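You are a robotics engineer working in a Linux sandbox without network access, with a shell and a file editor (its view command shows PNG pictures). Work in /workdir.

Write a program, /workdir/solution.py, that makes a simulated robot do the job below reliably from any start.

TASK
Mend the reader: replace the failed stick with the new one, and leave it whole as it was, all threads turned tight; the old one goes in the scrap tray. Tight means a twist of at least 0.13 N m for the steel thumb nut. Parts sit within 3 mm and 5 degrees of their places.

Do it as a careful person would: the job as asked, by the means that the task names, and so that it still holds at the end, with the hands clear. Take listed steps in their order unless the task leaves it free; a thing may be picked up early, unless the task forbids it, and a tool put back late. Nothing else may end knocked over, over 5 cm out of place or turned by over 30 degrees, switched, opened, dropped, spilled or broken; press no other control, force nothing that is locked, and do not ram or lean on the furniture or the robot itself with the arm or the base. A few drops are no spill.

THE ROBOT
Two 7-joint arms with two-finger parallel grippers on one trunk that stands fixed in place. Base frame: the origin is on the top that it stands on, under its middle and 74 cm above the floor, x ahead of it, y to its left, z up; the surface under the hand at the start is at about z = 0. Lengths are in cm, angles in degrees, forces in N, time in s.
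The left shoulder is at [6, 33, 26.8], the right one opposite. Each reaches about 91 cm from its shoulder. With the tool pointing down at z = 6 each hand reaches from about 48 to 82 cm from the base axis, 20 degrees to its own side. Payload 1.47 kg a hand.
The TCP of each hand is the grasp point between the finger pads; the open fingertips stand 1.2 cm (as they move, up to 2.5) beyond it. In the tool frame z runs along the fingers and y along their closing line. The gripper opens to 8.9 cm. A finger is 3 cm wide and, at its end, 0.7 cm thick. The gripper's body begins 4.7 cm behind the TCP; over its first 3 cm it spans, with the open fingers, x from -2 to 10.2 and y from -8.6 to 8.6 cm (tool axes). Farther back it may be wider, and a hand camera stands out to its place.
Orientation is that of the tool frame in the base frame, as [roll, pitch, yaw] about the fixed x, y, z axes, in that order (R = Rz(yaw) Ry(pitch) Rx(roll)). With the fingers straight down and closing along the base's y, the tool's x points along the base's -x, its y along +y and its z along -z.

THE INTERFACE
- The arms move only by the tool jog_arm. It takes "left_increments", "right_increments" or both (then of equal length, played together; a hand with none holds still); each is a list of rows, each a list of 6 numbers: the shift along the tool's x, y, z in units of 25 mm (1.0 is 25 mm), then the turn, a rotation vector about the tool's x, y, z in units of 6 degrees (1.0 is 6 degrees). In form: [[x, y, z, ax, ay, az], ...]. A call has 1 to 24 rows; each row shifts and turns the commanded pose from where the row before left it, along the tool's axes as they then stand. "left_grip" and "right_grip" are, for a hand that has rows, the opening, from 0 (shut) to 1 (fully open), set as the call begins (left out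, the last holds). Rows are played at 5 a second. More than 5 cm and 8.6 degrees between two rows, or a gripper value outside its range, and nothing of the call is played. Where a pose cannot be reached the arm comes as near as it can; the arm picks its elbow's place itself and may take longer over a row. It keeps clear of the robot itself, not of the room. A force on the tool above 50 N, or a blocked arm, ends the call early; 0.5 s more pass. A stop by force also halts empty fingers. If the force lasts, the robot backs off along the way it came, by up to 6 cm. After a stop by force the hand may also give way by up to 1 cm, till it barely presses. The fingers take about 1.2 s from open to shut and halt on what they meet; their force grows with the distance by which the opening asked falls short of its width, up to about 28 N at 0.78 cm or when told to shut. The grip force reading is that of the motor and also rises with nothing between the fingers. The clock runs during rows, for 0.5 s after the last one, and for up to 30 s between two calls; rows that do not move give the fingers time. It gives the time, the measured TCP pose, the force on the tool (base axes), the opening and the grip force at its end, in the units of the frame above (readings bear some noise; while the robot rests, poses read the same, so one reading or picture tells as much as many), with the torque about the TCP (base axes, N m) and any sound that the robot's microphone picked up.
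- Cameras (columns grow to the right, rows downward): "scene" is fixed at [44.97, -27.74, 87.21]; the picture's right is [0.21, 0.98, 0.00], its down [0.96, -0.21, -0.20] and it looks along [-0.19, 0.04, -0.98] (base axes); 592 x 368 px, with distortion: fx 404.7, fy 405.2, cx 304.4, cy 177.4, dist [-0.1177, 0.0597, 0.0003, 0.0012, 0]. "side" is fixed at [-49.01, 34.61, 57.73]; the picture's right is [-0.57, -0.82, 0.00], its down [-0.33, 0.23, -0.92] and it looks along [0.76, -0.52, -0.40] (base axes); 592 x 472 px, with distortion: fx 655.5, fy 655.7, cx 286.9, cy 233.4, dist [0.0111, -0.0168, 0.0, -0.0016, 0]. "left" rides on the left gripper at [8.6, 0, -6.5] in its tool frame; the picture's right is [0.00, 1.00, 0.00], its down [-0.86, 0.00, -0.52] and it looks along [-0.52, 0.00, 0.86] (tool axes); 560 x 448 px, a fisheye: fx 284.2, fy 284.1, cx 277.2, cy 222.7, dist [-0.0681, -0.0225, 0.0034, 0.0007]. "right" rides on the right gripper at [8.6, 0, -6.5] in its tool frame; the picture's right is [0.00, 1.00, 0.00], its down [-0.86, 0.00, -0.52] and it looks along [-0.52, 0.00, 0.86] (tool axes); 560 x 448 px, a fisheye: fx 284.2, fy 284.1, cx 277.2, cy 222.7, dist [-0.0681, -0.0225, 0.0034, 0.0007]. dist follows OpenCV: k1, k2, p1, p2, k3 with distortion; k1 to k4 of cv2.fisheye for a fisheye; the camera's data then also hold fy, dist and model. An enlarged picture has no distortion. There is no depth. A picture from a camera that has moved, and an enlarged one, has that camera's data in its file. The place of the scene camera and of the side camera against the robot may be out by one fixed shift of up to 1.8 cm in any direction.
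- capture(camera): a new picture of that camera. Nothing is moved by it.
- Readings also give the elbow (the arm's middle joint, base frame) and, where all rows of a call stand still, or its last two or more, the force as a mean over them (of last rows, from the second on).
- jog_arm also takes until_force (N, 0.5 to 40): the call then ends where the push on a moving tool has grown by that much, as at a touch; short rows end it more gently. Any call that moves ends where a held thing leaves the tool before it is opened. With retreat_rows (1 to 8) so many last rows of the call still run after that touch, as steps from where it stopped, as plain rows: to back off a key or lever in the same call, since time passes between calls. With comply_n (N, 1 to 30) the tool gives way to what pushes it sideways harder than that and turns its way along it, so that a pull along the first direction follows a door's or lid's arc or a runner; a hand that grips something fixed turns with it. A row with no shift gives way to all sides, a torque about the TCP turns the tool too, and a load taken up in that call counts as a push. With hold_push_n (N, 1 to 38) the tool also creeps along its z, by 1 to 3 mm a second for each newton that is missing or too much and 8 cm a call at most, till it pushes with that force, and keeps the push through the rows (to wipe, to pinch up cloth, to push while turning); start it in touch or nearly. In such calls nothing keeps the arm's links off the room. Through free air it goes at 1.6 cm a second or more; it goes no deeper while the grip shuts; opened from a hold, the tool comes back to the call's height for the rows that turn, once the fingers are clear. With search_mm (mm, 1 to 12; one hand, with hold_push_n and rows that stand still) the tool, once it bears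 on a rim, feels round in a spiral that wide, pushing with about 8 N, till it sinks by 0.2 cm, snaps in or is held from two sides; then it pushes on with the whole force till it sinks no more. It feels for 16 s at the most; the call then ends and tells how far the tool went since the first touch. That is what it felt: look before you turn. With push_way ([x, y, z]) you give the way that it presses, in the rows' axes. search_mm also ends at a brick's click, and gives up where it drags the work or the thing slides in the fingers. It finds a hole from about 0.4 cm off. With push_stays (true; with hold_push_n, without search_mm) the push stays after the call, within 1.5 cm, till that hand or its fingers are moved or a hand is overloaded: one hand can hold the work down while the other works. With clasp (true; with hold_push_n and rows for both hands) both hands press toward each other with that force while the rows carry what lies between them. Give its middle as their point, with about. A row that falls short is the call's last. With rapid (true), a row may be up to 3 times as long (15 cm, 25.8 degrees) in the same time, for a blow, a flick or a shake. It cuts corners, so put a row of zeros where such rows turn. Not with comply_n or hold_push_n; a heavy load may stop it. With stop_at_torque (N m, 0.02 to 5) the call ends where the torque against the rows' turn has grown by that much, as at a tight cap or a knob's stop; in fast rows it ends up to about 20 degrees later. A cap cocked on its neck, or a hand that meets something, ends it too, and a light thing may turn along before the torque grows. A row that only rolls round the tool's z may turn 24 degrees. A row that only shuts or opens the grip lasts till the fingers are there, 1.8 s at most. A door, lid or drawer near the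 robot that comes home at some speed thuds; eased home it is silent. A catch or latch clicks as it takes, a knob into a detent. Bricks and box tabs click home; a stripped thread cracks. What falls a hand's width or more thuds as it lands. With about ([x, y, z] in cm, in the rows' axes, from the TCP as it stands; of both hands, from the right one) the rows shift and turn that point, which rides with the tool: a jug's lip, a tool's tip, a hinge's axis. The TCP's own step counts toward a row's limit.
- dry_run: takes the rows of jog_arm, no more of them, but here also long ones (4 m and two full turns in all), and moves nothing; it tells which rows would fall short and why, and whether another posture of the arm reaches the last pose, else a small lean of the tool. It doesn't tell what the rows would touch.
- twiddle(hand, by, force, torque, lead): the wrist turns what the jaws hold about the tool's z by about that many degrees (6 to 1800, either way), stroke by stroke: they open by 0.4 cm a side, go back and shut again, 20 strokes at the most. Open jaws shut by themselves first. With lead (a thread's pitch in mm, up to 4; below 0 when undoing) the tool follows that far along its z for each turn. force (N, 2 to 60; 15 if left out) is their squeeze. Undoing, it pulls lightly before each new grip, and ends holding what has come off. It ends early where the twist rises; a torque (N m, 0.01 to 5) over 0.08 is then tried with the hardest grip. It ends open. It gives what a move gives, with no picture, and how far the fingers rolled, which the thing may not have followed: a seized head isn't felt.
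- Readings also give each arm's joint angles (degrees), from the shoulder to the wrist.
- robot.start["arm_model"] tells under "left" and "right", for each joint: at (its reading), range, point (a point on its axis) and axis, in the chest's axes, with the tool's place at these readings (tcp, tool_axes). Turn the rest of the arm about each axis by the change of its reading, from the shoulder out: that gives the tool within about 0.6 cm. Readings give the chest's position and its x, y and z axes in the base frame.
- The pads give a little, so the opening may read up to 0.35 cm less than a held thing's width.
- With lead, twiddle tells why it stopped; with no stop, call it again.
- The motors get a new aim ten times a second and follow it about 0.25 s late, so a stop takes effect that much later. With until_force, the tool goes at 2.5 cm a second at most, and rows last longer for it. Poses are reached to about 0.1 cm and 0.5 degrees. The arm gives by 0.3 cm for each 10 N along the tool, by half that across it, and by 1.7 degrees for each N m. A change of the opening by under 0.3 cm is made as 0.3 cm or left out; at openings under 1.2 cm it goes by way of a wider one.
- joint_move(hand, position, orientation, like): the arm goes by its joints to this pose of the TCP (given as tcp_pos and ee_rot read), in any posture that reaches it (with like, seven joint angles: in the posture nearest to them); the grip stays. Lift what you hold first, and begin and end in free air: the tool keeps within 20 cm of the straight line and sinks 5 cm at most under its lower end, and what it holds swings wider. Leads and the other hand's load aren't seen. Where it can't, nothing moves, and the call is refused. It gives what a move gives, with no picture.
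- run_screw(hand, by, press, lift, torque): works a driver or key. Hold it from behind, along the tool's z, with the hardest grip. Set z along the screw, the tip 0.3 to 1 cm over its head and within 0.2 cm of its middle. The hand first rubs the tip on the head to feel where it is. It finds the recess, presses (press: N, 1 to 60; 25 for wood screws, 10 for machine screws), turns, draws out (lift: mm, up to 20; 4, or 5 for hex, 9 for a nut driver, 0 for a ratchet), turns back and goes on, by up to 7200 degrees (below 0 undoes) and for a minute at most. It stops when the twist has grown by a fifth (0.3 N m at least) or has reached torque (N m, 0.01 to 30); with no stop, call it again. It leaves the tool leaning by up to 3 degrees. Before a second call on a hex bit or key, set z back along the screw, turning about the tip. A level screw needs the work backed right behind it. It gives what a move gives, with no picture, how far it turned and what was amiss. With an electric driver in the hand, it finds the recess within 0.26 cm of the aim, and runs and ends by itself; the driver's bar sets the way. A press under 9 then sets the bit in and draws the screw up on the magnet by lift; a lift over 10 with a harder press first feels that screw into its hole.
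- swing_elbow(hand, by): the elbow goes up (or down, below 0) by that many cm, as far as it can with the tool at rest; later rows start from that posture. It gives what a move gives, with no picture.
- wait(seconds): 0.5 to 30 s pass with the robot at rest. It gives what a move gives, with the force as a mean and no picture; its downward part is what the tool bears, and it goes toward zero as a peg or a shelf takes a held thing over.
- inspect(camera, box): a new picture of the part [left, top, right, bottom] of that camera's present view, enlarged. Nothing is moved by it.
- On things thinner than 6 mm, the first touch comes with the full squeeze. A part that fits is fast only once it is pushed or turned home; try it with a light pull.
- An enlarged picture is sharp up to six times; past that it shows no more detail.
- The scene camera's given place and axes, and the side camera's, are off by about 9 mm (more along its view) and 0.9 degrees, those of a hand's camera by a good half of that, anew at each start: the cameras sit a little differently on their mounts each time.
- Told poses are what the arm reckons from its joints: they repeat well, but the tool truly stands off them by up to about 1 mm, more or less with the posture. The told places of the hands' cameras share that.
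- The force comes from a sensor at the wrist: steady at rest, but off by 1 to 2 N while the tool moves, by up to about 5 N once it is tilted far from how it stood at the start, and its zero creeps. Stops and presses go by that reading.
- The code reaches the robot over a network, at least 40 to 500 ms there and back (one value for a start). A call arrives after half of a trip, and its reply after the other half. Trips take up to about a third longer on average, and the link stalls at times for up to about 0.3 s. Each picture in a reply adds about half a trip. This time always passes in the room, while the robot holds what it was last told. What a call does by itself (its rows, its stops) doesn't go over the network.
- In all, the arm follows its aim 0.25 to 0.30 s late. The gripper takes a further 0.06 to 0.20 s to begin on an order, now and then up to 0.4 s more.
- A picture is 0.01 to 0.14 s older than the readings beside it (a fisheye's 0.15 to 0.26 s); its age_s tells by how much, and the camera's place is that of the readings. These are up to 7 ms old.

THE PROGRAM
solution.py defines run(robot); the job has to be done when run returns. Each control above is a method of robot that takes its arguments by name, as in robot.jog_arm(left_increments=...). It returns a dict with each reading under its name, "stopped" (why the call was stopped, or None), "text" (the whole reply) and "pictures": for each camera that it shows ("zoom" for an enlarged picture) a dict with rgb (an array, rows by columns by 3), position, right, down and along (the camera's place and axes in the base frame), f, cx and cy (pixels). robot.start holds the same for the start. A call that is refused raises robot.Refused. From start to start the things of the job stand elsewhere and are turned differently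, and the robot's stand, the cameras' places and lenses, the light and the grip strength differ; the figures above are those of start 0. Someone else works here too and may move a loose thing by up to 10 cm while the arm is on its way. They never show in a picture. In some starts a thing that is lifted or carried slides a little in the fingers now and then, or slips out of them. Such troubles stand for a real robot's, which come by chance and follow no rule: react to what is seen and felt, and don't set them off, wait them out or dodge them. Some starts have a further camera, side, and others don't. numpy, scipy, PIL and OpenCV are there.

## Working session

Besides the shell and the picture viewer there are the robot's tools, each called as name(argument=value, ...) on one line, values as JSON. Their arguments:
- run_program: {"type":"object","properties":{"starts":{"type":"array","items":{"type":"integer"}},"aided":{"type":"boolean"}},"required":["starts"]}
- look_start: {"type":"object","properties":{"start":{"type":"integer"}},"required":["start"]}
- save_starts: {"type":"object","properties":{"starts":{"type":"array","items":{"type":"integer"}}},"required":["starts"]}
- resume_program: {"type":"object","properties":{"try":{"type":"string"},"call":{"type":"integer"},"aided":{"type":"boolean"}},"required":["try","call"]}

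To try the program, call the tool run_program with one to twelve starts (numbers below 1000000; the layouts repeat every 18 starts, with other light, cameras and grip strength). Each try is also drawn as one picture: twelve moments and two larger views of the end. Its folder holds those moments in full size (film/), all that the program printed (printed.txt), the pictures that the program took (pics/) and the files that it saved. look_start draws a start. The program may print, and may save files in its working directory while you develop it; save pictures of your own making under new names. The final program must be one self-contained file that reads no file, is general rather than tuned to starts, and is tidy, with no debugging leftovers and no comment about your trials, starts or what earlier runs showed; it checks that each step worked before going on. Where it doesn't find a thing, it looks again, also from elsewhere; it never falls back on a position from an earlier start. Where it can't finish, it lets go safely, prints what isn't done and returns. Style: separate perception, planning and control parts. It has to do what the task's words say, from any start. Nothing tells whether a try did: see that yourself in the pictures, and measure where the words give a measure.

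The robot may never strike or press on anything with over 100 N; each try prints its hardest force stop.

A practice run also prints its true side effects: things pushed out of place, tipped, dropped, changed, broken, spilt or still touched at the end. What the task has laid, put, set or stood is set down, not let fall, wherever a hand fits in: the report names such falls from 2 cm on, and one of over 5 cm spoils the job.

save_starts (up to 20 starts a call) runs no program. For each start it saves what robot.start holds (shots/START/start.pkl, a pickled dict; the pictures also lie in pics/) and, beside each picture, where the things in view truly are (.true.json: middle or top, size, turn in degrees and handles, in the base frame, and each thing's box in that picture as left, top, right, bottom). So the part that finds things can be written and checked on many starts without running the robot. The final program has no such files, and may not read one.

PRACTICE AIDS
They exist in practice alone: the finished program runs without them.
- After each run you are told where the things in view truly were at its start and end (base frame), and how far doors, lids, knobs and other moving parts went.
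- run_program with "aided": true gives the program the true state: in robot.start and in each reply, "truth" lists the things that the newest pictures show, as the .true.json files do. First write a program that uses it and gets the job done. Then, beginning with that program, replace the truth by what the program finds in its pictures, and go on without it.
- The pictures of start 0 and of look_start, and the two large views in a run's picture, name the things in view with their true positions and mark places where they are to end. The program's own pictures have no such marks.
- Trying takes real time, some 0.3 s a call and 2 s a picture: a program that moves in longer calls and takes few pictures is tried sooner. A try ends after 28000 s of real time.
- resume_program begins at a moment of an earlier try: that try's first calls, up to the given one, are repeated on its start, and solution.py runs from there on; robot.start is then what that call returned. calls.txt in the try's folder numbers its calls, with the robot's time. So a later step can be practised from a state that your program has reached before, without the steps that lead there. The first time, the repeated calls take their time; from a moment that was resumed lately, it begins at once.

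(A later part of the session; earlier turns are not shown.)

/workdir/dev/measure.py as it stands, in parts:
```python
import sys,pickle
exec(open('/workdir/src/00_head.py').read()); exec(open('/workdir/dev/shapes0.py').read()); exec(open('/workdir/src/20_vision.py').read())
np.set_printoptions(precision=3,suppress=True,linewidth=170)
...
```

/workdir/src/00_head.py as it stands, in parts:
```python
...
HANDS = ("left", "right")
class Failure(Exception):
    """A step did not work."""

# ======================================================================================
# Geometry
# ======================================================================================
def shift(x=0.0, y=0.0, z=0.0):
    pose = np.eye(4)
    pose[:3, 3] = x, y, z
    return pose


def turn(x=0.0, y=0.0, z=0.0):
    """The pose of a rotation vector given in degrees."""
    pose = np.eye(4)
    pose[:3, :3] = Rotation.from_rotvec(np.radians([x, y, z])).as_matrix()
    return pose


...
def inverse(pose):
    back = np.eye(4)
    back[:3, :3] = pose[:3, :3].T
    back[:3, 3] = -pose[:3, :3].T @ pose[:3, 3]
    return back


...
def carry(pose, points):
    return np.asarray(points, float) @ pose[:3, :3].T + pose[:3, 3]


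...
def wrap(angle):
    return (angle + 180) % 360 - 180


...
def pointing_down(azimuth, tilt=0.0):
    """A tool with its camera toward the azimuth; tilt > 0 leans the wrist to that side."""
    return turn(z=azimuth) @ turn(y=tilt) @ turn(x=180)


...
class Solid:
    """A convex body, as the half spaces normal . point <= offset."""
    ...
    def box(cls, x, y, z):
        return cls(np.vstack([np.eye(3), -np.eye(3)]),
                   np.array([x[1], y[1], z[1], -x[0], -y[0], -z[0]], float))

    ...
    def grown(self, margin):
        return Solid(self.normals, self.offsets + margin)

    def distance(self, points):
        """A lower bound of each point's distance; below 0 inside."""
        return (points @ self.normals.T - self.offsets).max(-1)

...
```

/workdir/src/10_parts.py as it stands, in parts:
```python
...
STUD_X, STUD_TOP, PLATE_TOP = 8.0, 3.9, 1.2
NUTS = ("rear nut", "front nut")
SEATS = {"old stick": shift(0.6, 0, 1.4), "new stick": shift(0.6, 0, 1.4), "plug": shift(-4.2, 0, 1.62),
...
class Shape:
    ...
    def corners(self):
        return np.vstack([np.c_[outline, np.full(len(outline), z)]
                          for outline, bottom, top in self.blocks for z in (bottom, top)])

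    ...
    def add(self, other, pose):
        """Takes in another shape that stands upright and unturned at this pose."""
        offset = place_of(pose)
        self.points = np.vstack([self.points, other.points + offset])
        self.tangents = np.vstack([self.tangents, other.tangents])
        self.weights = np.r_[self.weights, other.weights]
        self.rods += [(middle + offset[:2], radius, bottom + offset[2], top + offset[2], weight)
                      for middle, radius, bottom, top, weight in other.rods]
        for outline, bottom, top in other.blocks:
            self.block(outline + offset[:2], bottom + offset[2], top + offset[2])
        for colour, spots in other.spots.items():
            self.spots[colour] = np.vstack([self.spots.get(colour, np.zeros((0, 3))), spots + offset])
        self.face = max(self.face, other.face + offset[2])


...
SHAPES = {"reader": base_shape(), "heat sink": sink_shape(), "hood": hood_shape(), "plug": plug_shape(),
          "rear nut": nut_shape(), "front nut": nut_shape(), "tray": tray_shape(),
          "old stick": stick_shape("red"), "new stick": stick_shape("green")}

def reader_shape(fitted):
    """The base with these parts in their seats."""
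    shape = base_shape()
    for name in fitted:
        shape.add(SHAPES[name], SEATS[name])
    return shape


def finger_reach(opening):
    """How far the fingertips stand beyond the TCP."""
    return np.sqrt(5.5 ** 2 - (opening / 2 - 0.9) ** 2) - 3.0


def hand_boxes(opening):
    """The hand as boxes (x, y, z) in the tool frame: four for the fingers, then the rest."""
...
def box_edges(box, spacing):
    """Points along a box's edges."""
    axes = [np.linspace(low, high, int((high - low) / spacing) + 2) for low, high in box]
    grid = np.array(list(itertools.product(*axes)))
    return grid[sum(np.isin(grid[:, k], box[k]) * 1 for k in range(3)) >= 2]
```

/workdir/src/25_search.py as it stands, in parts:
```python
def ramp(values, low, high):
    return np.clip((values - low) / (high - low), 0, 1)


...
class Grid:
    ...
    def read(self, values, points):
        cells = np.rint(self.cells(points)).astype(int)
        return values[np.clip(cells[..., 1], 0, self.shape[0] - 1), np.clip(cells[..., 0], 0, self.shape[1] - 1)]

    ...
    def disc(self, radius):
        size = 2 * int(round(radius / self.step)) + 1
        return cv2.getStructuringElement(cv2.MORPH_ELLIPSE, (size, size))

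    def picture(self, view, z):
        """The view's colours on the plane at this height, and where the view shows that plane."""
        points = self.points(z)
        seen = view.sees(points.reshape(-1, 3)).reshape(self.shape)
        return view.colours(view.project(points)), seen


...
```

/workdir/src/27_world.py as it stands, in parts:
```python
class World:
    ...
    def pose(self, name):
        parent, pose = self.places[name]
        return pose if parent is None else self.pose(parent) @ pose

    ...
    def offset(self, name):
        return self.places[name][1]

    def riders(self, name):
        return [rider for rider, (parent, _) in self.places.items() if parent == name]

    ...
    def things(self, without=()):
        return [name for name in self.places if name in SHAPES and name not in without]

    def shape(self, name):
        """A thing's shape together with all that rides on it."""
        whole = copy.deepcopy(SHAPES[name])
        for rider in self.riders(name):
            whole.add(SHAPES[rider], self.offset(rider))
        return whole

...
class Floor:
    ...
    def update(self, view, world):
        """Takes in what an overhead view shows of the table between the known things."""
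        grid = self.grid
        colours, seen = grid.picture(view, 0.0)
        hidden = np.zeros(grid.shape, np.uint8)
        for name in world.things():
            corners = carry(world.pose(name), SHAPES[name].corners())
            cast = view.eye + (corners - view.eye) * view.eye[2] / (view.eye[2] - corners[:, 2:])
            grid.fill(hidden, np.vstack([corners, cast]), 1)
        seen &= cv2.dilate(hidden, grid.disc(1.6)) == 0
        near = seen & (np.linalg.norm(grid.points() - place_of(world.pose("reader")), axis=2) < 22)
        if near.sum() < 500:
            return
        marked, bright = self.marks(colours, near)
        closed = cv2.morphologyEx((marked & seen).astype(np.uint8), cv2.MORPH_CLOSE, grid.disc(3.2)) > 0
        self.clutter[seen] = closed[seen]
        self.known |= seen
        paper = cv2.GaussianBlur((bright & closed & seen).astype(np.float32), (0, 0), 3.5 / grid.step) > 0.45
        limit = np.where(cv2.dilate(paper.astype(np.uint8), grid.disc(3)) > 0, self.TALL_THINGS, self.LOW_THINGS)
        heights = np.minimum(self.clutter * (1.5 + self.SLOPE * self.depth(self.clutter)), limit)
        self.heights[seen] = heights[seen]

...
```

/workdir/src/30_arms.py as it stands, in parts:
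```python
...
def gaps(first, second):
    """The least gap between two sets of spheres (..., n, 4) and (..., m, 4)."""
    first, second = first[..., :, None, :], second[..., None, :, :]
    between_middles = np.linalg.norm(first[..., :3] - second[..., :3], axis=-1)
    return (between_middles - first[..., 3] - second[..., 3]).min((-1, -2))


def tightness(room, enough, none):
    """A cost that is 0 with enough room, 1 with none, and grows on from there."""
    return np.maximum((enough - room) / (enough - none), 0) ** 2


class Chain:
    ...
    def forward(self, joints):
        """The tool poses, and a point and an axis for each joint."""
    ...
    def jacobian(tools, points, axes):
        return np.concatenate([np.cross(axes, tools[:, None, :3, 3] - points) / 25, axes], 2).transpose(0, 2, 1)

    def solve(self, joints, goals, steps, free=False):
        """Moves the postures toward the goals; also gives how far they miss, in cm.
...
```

View /workdir/dev/m.png

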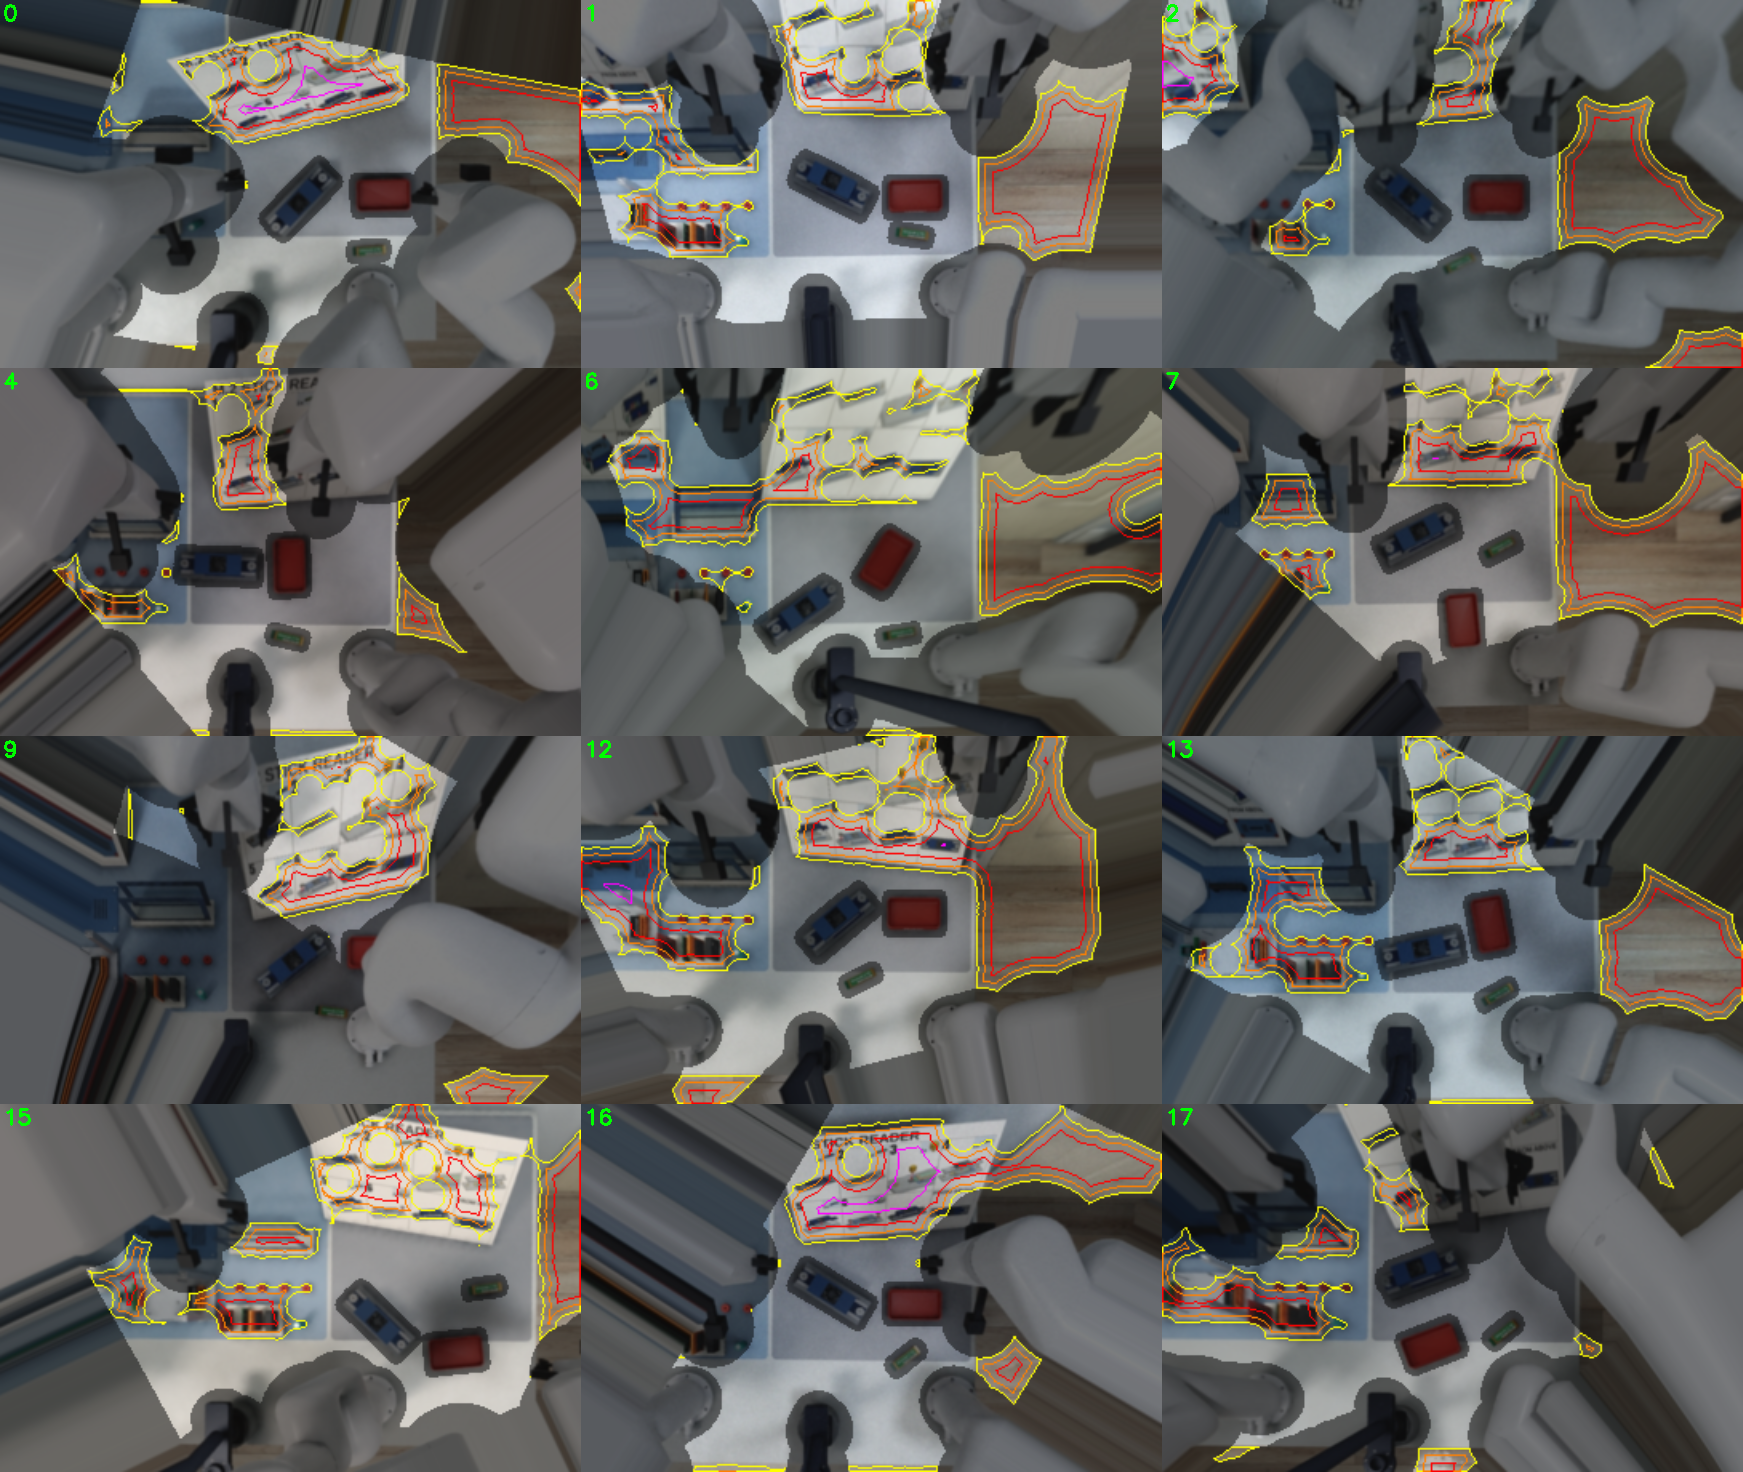

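```bash
cd /workdir && python3 - <<'E'
s=open('src/27_world.py').read()
s=s.replace('''        closed = cv2.morphologyEx((marked & seen).astype(np.uint8), cv2.MORPH_CLOSE, grid.disc(3.2)) > 0
        self.clutter[seen] = closed[seen]
        self.known |= seen
        paper = cv2.GaussianBlur((bright & closed & seen).astype(np.float32), (0, 0), 3.5 / grid.step) > 0.45
        limit = np.where(cv2.dilate(paper.astype(np.uint8), grid.disc(3)) > 0, self.TALL_THINGS, self.LOW_THINGS)
''','''        filled = grid.closed(marked & seen, 8) & bright & seen      # blank paper between printed marks
        closed = grid.closed(marked & seen | filled, 2.8)
        self.clutter[seen] = closed[seen]
        self.known |= seen
        paper = cv2.GaussianBlur(filled.astype(np.float32), (0, 0), 3.5 / grid.step) > 0.5
        limit = np.where(grid.grown(paper, 4) > 0, self.TALL_THINGS, self.LOW_THINGS)
''').replace("seen &= cv2.dilate(hidden, grid.disc(1.6)) == 0","seen &= grid.grown(hidden, 1.6) == 0")
open('src/27_world.py','w').write(s)
s=open('src/25_search.py').read()
s=s.replace('''    def picture(self, view, z):''','''    def grown(self, values, radius):
        return cv2.dilate(values.astype(np.float32), self.disc(radius))

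    def closed(self, mask, radius):
        return cv2.morphologyEx(mask.astype(np.uint8), cv2.MORPH_CLOSE, self.disc(radius),
                                borderType=cv2.BORDER_REPLICATE) > 0

    def picture(self, view, z):''')
open('src/25_search.py','w').write(s)
s=open('src/10_parts.py').read()
s=s.replace('''        self.face = max(self.face, other.face + offset[2])
''','''        if other.radius > self.radius / 2 and other.face + offset[2] > self.face:
            self.face, self.repeat = other.face + offset[2], min(self.repeat, other.repeat)
''')
a=s.index('def reader_shape'); b=s.index('def finger_reach')
s=s[:a]+s[b:]
s=s.replace('"rear nut"','"first nut"').replace('"front nut"','"second nut"')
open('src/10_parts.py','w').write(s)
E
cat > src/33_planner.py <<'E'


def sweeps(shoulder, starts, goals, count):
    """Paths from starts to goals that arc about the shoulder: (2, n, count, 4, 4).

    The first set spins the tool the shorter way against the arm, the second the other way.
    """
    def polar(poses):
        x, y = (poses[:, :2, 3] - shoulder[:2]).T
        return np.c_[np.hypot(x, y), np.degrees(np.arctan2(y, x)), poses[:, 2, 3]]

    def heading(poses):
        return np.degrees(np.arctan2(poses[:, 1, 0], poses[:, 0, 0]))

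    def about_z(angles):
        return Rotation.from_rotvec(np.outer(np.radians(angles), [0, 0, 1]))

    first, change = polar(starts), polar(goals) - polar(starts)
    short = wrap(heading(goals) - heading(starts) - change[:, 1])
    begin, end = Rotation.from_matrix(starts[:, :3, :3]), Rotation.from_matrix(goals[:, :3, :3])
    lean = ((about_z(change[:, 1] + short) * begin).inv() * end).as_rotvec()
    paths = np.tile(np.eye(4), (2, len(starts), count, 1, 1))
    for k, share in enumerate(np.linspace(0, 1, count)):
        radius, bearing, z = (first + share * change).T
        paths[:, :, k, :3, 3] = np.c_[shoulder[0] + radius * np.cos(np.radians(bearing)),
                                      shoulder[1] + radius * np.sin(np.radians(bearing)), z]
        for way, spin in enumerate((short, short - np.where(short > 0, 360, -360))):
            rotation = about_z(share * (change[:, 1] + spin)) * begin * Rotation.from_rotvec(share * lean)
            paths[way, :, k, :3, :3] = rotation.as_matrix()
    return paths


def lifted(poses, height):
    """The poses, raised to this height where they are lower."""
    poses = np.array(poses)
    poses[..., 2, 3] = np.maximum(poses[..., 2, 3], height)
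    return poses


def hand_gap(first, first_opening, second, second_opening):
    """The least distance between two hands, near enough."""
    def one_way(pose, opening, other, other_opening):
        points = carry(inverse(other) @ pose, hand_points(opening))
        return min(Solid.box(*box).distance(points).min() for box in hand_boxes(other_opening))

    return min(one_way(first, first_opening, second, second_opening),
               one_way(second, second_opening, first, first_opening))


class Planner:
    """Chooses hands, postures and paths.  A cost under 2 is easy, one over 10 is not to be tried."""

    JUMP, IMPOSSIBLE = 3.0, 25.0    # the costs of a move by joints, and beyond which nothing is tried
    SAFE_HEIGHT = 34.0

    def __init__(self, arms, world, floor):
        self.arms, self.world, self.floor = arms, world, floor
        self.random = np.random.default_rng(0)
        self.ground = self.wide_ground = None
        self.refresh()
        self.resting = {hand: arms[hand].chain.body(self.postures(hand, [self.rest_pose(hand)], MAST)[0][0])
                        for hand in HANDS}

    def refresh(self):
        terrain = self.floor.terrain(self.world)
        self.ground, self.wide_ground = self.floor.grid.grown(terrain, 0.8), self.floor.grid.grown(terrain, 4)

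    def rest_pose(self, hand):
        """Behind the shoulder, where neither the arm nor its shoulder is in the way."""
        chain = self.arms[hand].chain
        return (shift(*chain.shoulder[:2], self.SAFE_HEIGHT) @ turn(z=-150 * chain.side) @ shift(33)
                @ pointing_down(0))

    def obstacles(self, hand, other_at_rest=True):
        other = self.arms[other_hand(hand)]
        return np.vstack([MAST, self.resting[other.name] if other_at_rest else other.chain.body(other.joints)])

    def cost(self, hand, joints, obstacles, swing=0.0):
        """How awkward each posture is; swing is the roll that the wrist must have to spare."""
        chain, grid = self.arms[hand].chain, self.floor.grid
        tools, points, axes = chain.forward(joints)
        room = np.minimum(joints - chain.low, chain.high - joints)
        room[:, 6] -= swing
        rates = chain.jacobian(tools, points, axes)
        agility = np.sqrt(np.abs(np.linalg.eigvalsh(rates @ rates.transpose(0, 2, 1))[:, 0]))
        spheres = chain.spheres(tools, points, axes)
        trunk, moving = np.split(spheres, [len(COLUMN + UPPER_ARM)], 1)
        limb = moving[:, :-len(HAND)]
        body = np.einsum("nij,pj->npi", tools[:, :3, :3], HAND_BODY) + tools[:, None, :3, 3]
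        over_ground = np.minimum((limb[..., 2] - limb[..., 3] - grid.read(self.wide_ground, limb)).min(1),
                                 (body[..., 2] - grid.read(self.ground, body)).min(1))
        return (2 * tightness(room, 20, 3).sum(1) + 10 * tightness(room, 4, 0).sum(1)
                + 2 * tightness(agility, 0.25, 0.08)
                + 4 * tightness(gaps(spheres[:, len(COLUMN):], obstacles), 4, 0)
                + 4 * tightness(gaps(moving[:, len(FOREARM):], trunk), 4, 0)
                + 3 * tightness(over_ground, 2, -1)
                + 0.4 * (joints[:, 2] / 90) ** 2 + 1.5 * ramp(np.abs(joints[:, 4]), 60, 120))

    def postures(self, hand, goals, obstacles, swing=0.0, count=20):
        """The best posture for each goal, and its cost."""
        chain, goals = self.arms[hand].chain, np.array(goals)
        seeds = chain.seeds(goals, count, self.random).reshape(-1, 7)
        joints, misses = chain.solve(seeds, np.repeat(goals, count, 0), 14, free=True)
        costs = (self.cost(hand, joints, obstacles, swing) + 100 * ramp(misses, 0.2, 1)).reshape(-1, count)
        best = costs.argmin(1)
        return joints.reshape(-1, count, 7)[np.arange(len(goals)), best], costs.min(1)

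    def follow(self, hand, joints, paths, obstacles, swing=0.0):
        """The cost of following each path (n, count, 4, 4) from each posture without a jump."""
        chain, worst = self.arms[hand].chain, np.zeros(len(joints))
        begin = self.cost(hand, joints, obstacles)
        for k in range(paths.shape[1]):
            joints, misses = chain.solve(joints, paths[:, k], 3)
            on_the_way = 0.6 * (self.cost(hand, joints, obstacles) - begin) + 100 * ramp(misses, 0.5, 1.5)
            worst = np.maximum(worst, on_the_way)
        return np.maximum(worst, self.cost(hand, joints, obstacles, swing))

    def onward(self, hand, joints, starts, goals, swing=0.0):
        """The cost of going on from each start, in that posture, to its goal, over the low things."""
        paths = sweeps(self.arms[hand].chain.shoulder, lifted(starts, 10), lifted(goals, 10), 10)
        paths = np.concatenate([paths, np.broadcast_to(goals[:, None], (2, len(goals), 1, 4, 4))], 2)
        costs = self.follow(hand, np.tile(joints, (2, 1)), np.concatenate(paths), self.obstacles(hand), swing)
        return costs.reshape(2, -1).min(0)

    def choose_visit(self, tools, hands=HANDS, swing=0.0, goals=None, goal_swing=0.0, extra=0.0):
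        """The hand and the index of the best of these tool poses.

        goals: for each tool pose, the tool poses one of which has to be reached next, with their costs.
        """
        self.refresh()
        tools, choices = np.array(tools), []
        for hand in hands:
            arm = self.arms[hand]
            joints, costs = self.postures(hand, tools, self.obstacles(hand), swing)
            costs = costs + extra + 0.6 * ramp(np.abs(joints - arm.joints).max(1), 30, 180)
            costs += 0.8 * (arm.at_rest and not self.arms[other_hand(hand)].at_rest)
            for index in np.argsort(costs)[:6]:
                later = 0.0
                if goals is not None and costs[index] < self.IMPOSSIBLE:
                    later = self.goal_costs(hand, joints[index], tools[index], *goals(index), goal_swing).min()
                choices.append((costs[index] + later, hand, index))
        cost, hand, index = min(choices)
        if cost > self.IMPOSSIBLE:
            raise Failure("no hand reaches there")
        return hand, index

    def goal_costs(self, hand, joints, start, goals, extra, swing):
        count = len(goals)
        costs = self.onward(hand, np.tile(joints, (count, 1)), np.tile(start, (count, 1, 1)), goals, swing)
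        if costs.min() > 2 * self.JUMP:
            costs = np.minimum(costs, self.postures(hand, goals, self.obstacles(hand), swing)[1] + 2 * self.JUMP)
        return costs + extra

    def choose_goal(self, hand, goals, extra=0.0, swing=0.0):
        """The index of the tool pose that this hand goes on to best."""
        self.refresh()
        arm = self.arms[hand]
        costs = self.goal_costs(hand, arm.joints, arm.pose, np.array(goals), extra, swing)
        if costs.min() > self.IMPOSSIBLE:
            raise Failure(f"the {hand} hand doesn't reach there")
        return costs.argmin()

    def choose_pair(self, holds, works):
        """The holding hand and the indices of the best pair among two lists of (pose, opening, cost)."""
        self.refresh()
        postures = {}
        for hand in HANDS:
            chain, column = self.arms[hand].chain, self.resting[other_hand(hand)][:len(COLUMN) + 1]
            for role, options in (("hold", holds), ("work", works)):
                joints, costs = self.postures(hand, [option[0] for option in options], np.vstack([MAST, column]))
                postures[hand, role] = chain.spheres(*chain.forward(joints)), costs + [o[2] for o in options]
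        ranked = []
        for hand in HANDS:
            (first, first_costs), (second, second_costs) = postures[hand, "hold"], postures[other_hand(hand), "work"]
            limb = -len(HAND)
            room = np.minimum(gaps(first[:, None, :limb], second[None]), gaps(first[:, None], second[None, :, :limb]))
            costs = first_costs[:, None] + second_costs[None] + 4 * tightness(room, 4, 0)
            ranked += [(cost, hand, *pair) for pair, cost in np.ndenumerate(costs)]
        best = (self.IMPOSSIBLE,)
        for cost, hand, hold, work in sorted(ranked):
            if cost >= best[0]:
                break
            gap = hand_gap(*holds[hold][:2], *works[work][:2])
            best = min(best, (cost + 6 * tightness(gap, 1.8, 0.7), hand, hold, work))
        if len(best) == 1:
            raise Failure("the hands can't work there together")
        return best[1:]

    def clear_height(self, hand, path):
        """The tool height at which the hand and its load pass over all things along the path."""
        points = [hand_points(self.arms[hand].opening)]
        for name in self.world.riders(hand):
            points += [carry(self.world.offset(name), points) for points in (SHAPES[name].points, SHAPES[name].corners())]
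        points = np.einsum("nij,pj->npi", path[:, :3, :3], np.vstack(points))
        return (self.floor.grid.read(self.ground, points + path[:, None, :3, 3]) - points[..., 2]).max() + 1.2

    def route(self, hand, goal, then, swing=0.0):
        """How to get to the goal so that the pose `then` can follow.

        Gives the poses of a path and None, or None and the posture to jump to.
        """
        self.refresh()
        arm, shoulder = self.arms[hand], self.arms[hand].chain.shoulder
        obstacles = self.obstacles(hand, other_at_rest=False)
        count = 30
        paths = []
        for way, direct in enumerate(sweeps(shoulder, arm.pose[None], goal[None], 2 * count)[:, 0]):
            least = self.clear_height(hand, direct)
            for height in (least, least + 10, self.SAFE_HEIGHT + 8):
                over = sweeps(shoulder, lifted([arm.pose], height), lifted([goal], height), count)[way, 0]
                paths.append([*over, (over[-1] + goal) / 2, goal, then])
        paths = np.array(paths)
        costs = self.follow(hand, np.tile(arm.joints, (len(paths), 1)), paths, obstacles, swing)
        costs += np.tile([0, 0.5, 1], 2) + np.repeat([0, 0.3], 3)
        joints, (cost,) = self.postures(hand, [then], obstacles, swing, count=60)
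        if costs.min() < cost + self.JUMP * (2 if self.world.riders(hand) else 1):
            return paths[costs.argmin(), :-1], None
        return None, joints[0]
E
python3 - <<'E'
s=open('/workdir/src/10_parts.py').read()
s+='''

def hand_points(opening):
    return np.vstack([box_edges(box, 1.2) for box in hand_boxes(opening)])
'''
open('/workdir/src/10_parts.py','w').write(s)
s=open('/workdir/src/00_head.py').read()
s=s.replace('''# ======================================================================================
# Geometry''','''def other_hand(hand):
    return HANDS[hand == "left"]


# ======================================================================================
# Geometry''')
open('/workdir/src/00_head.py','w').write(s)
E
```

```text
(no output)
```

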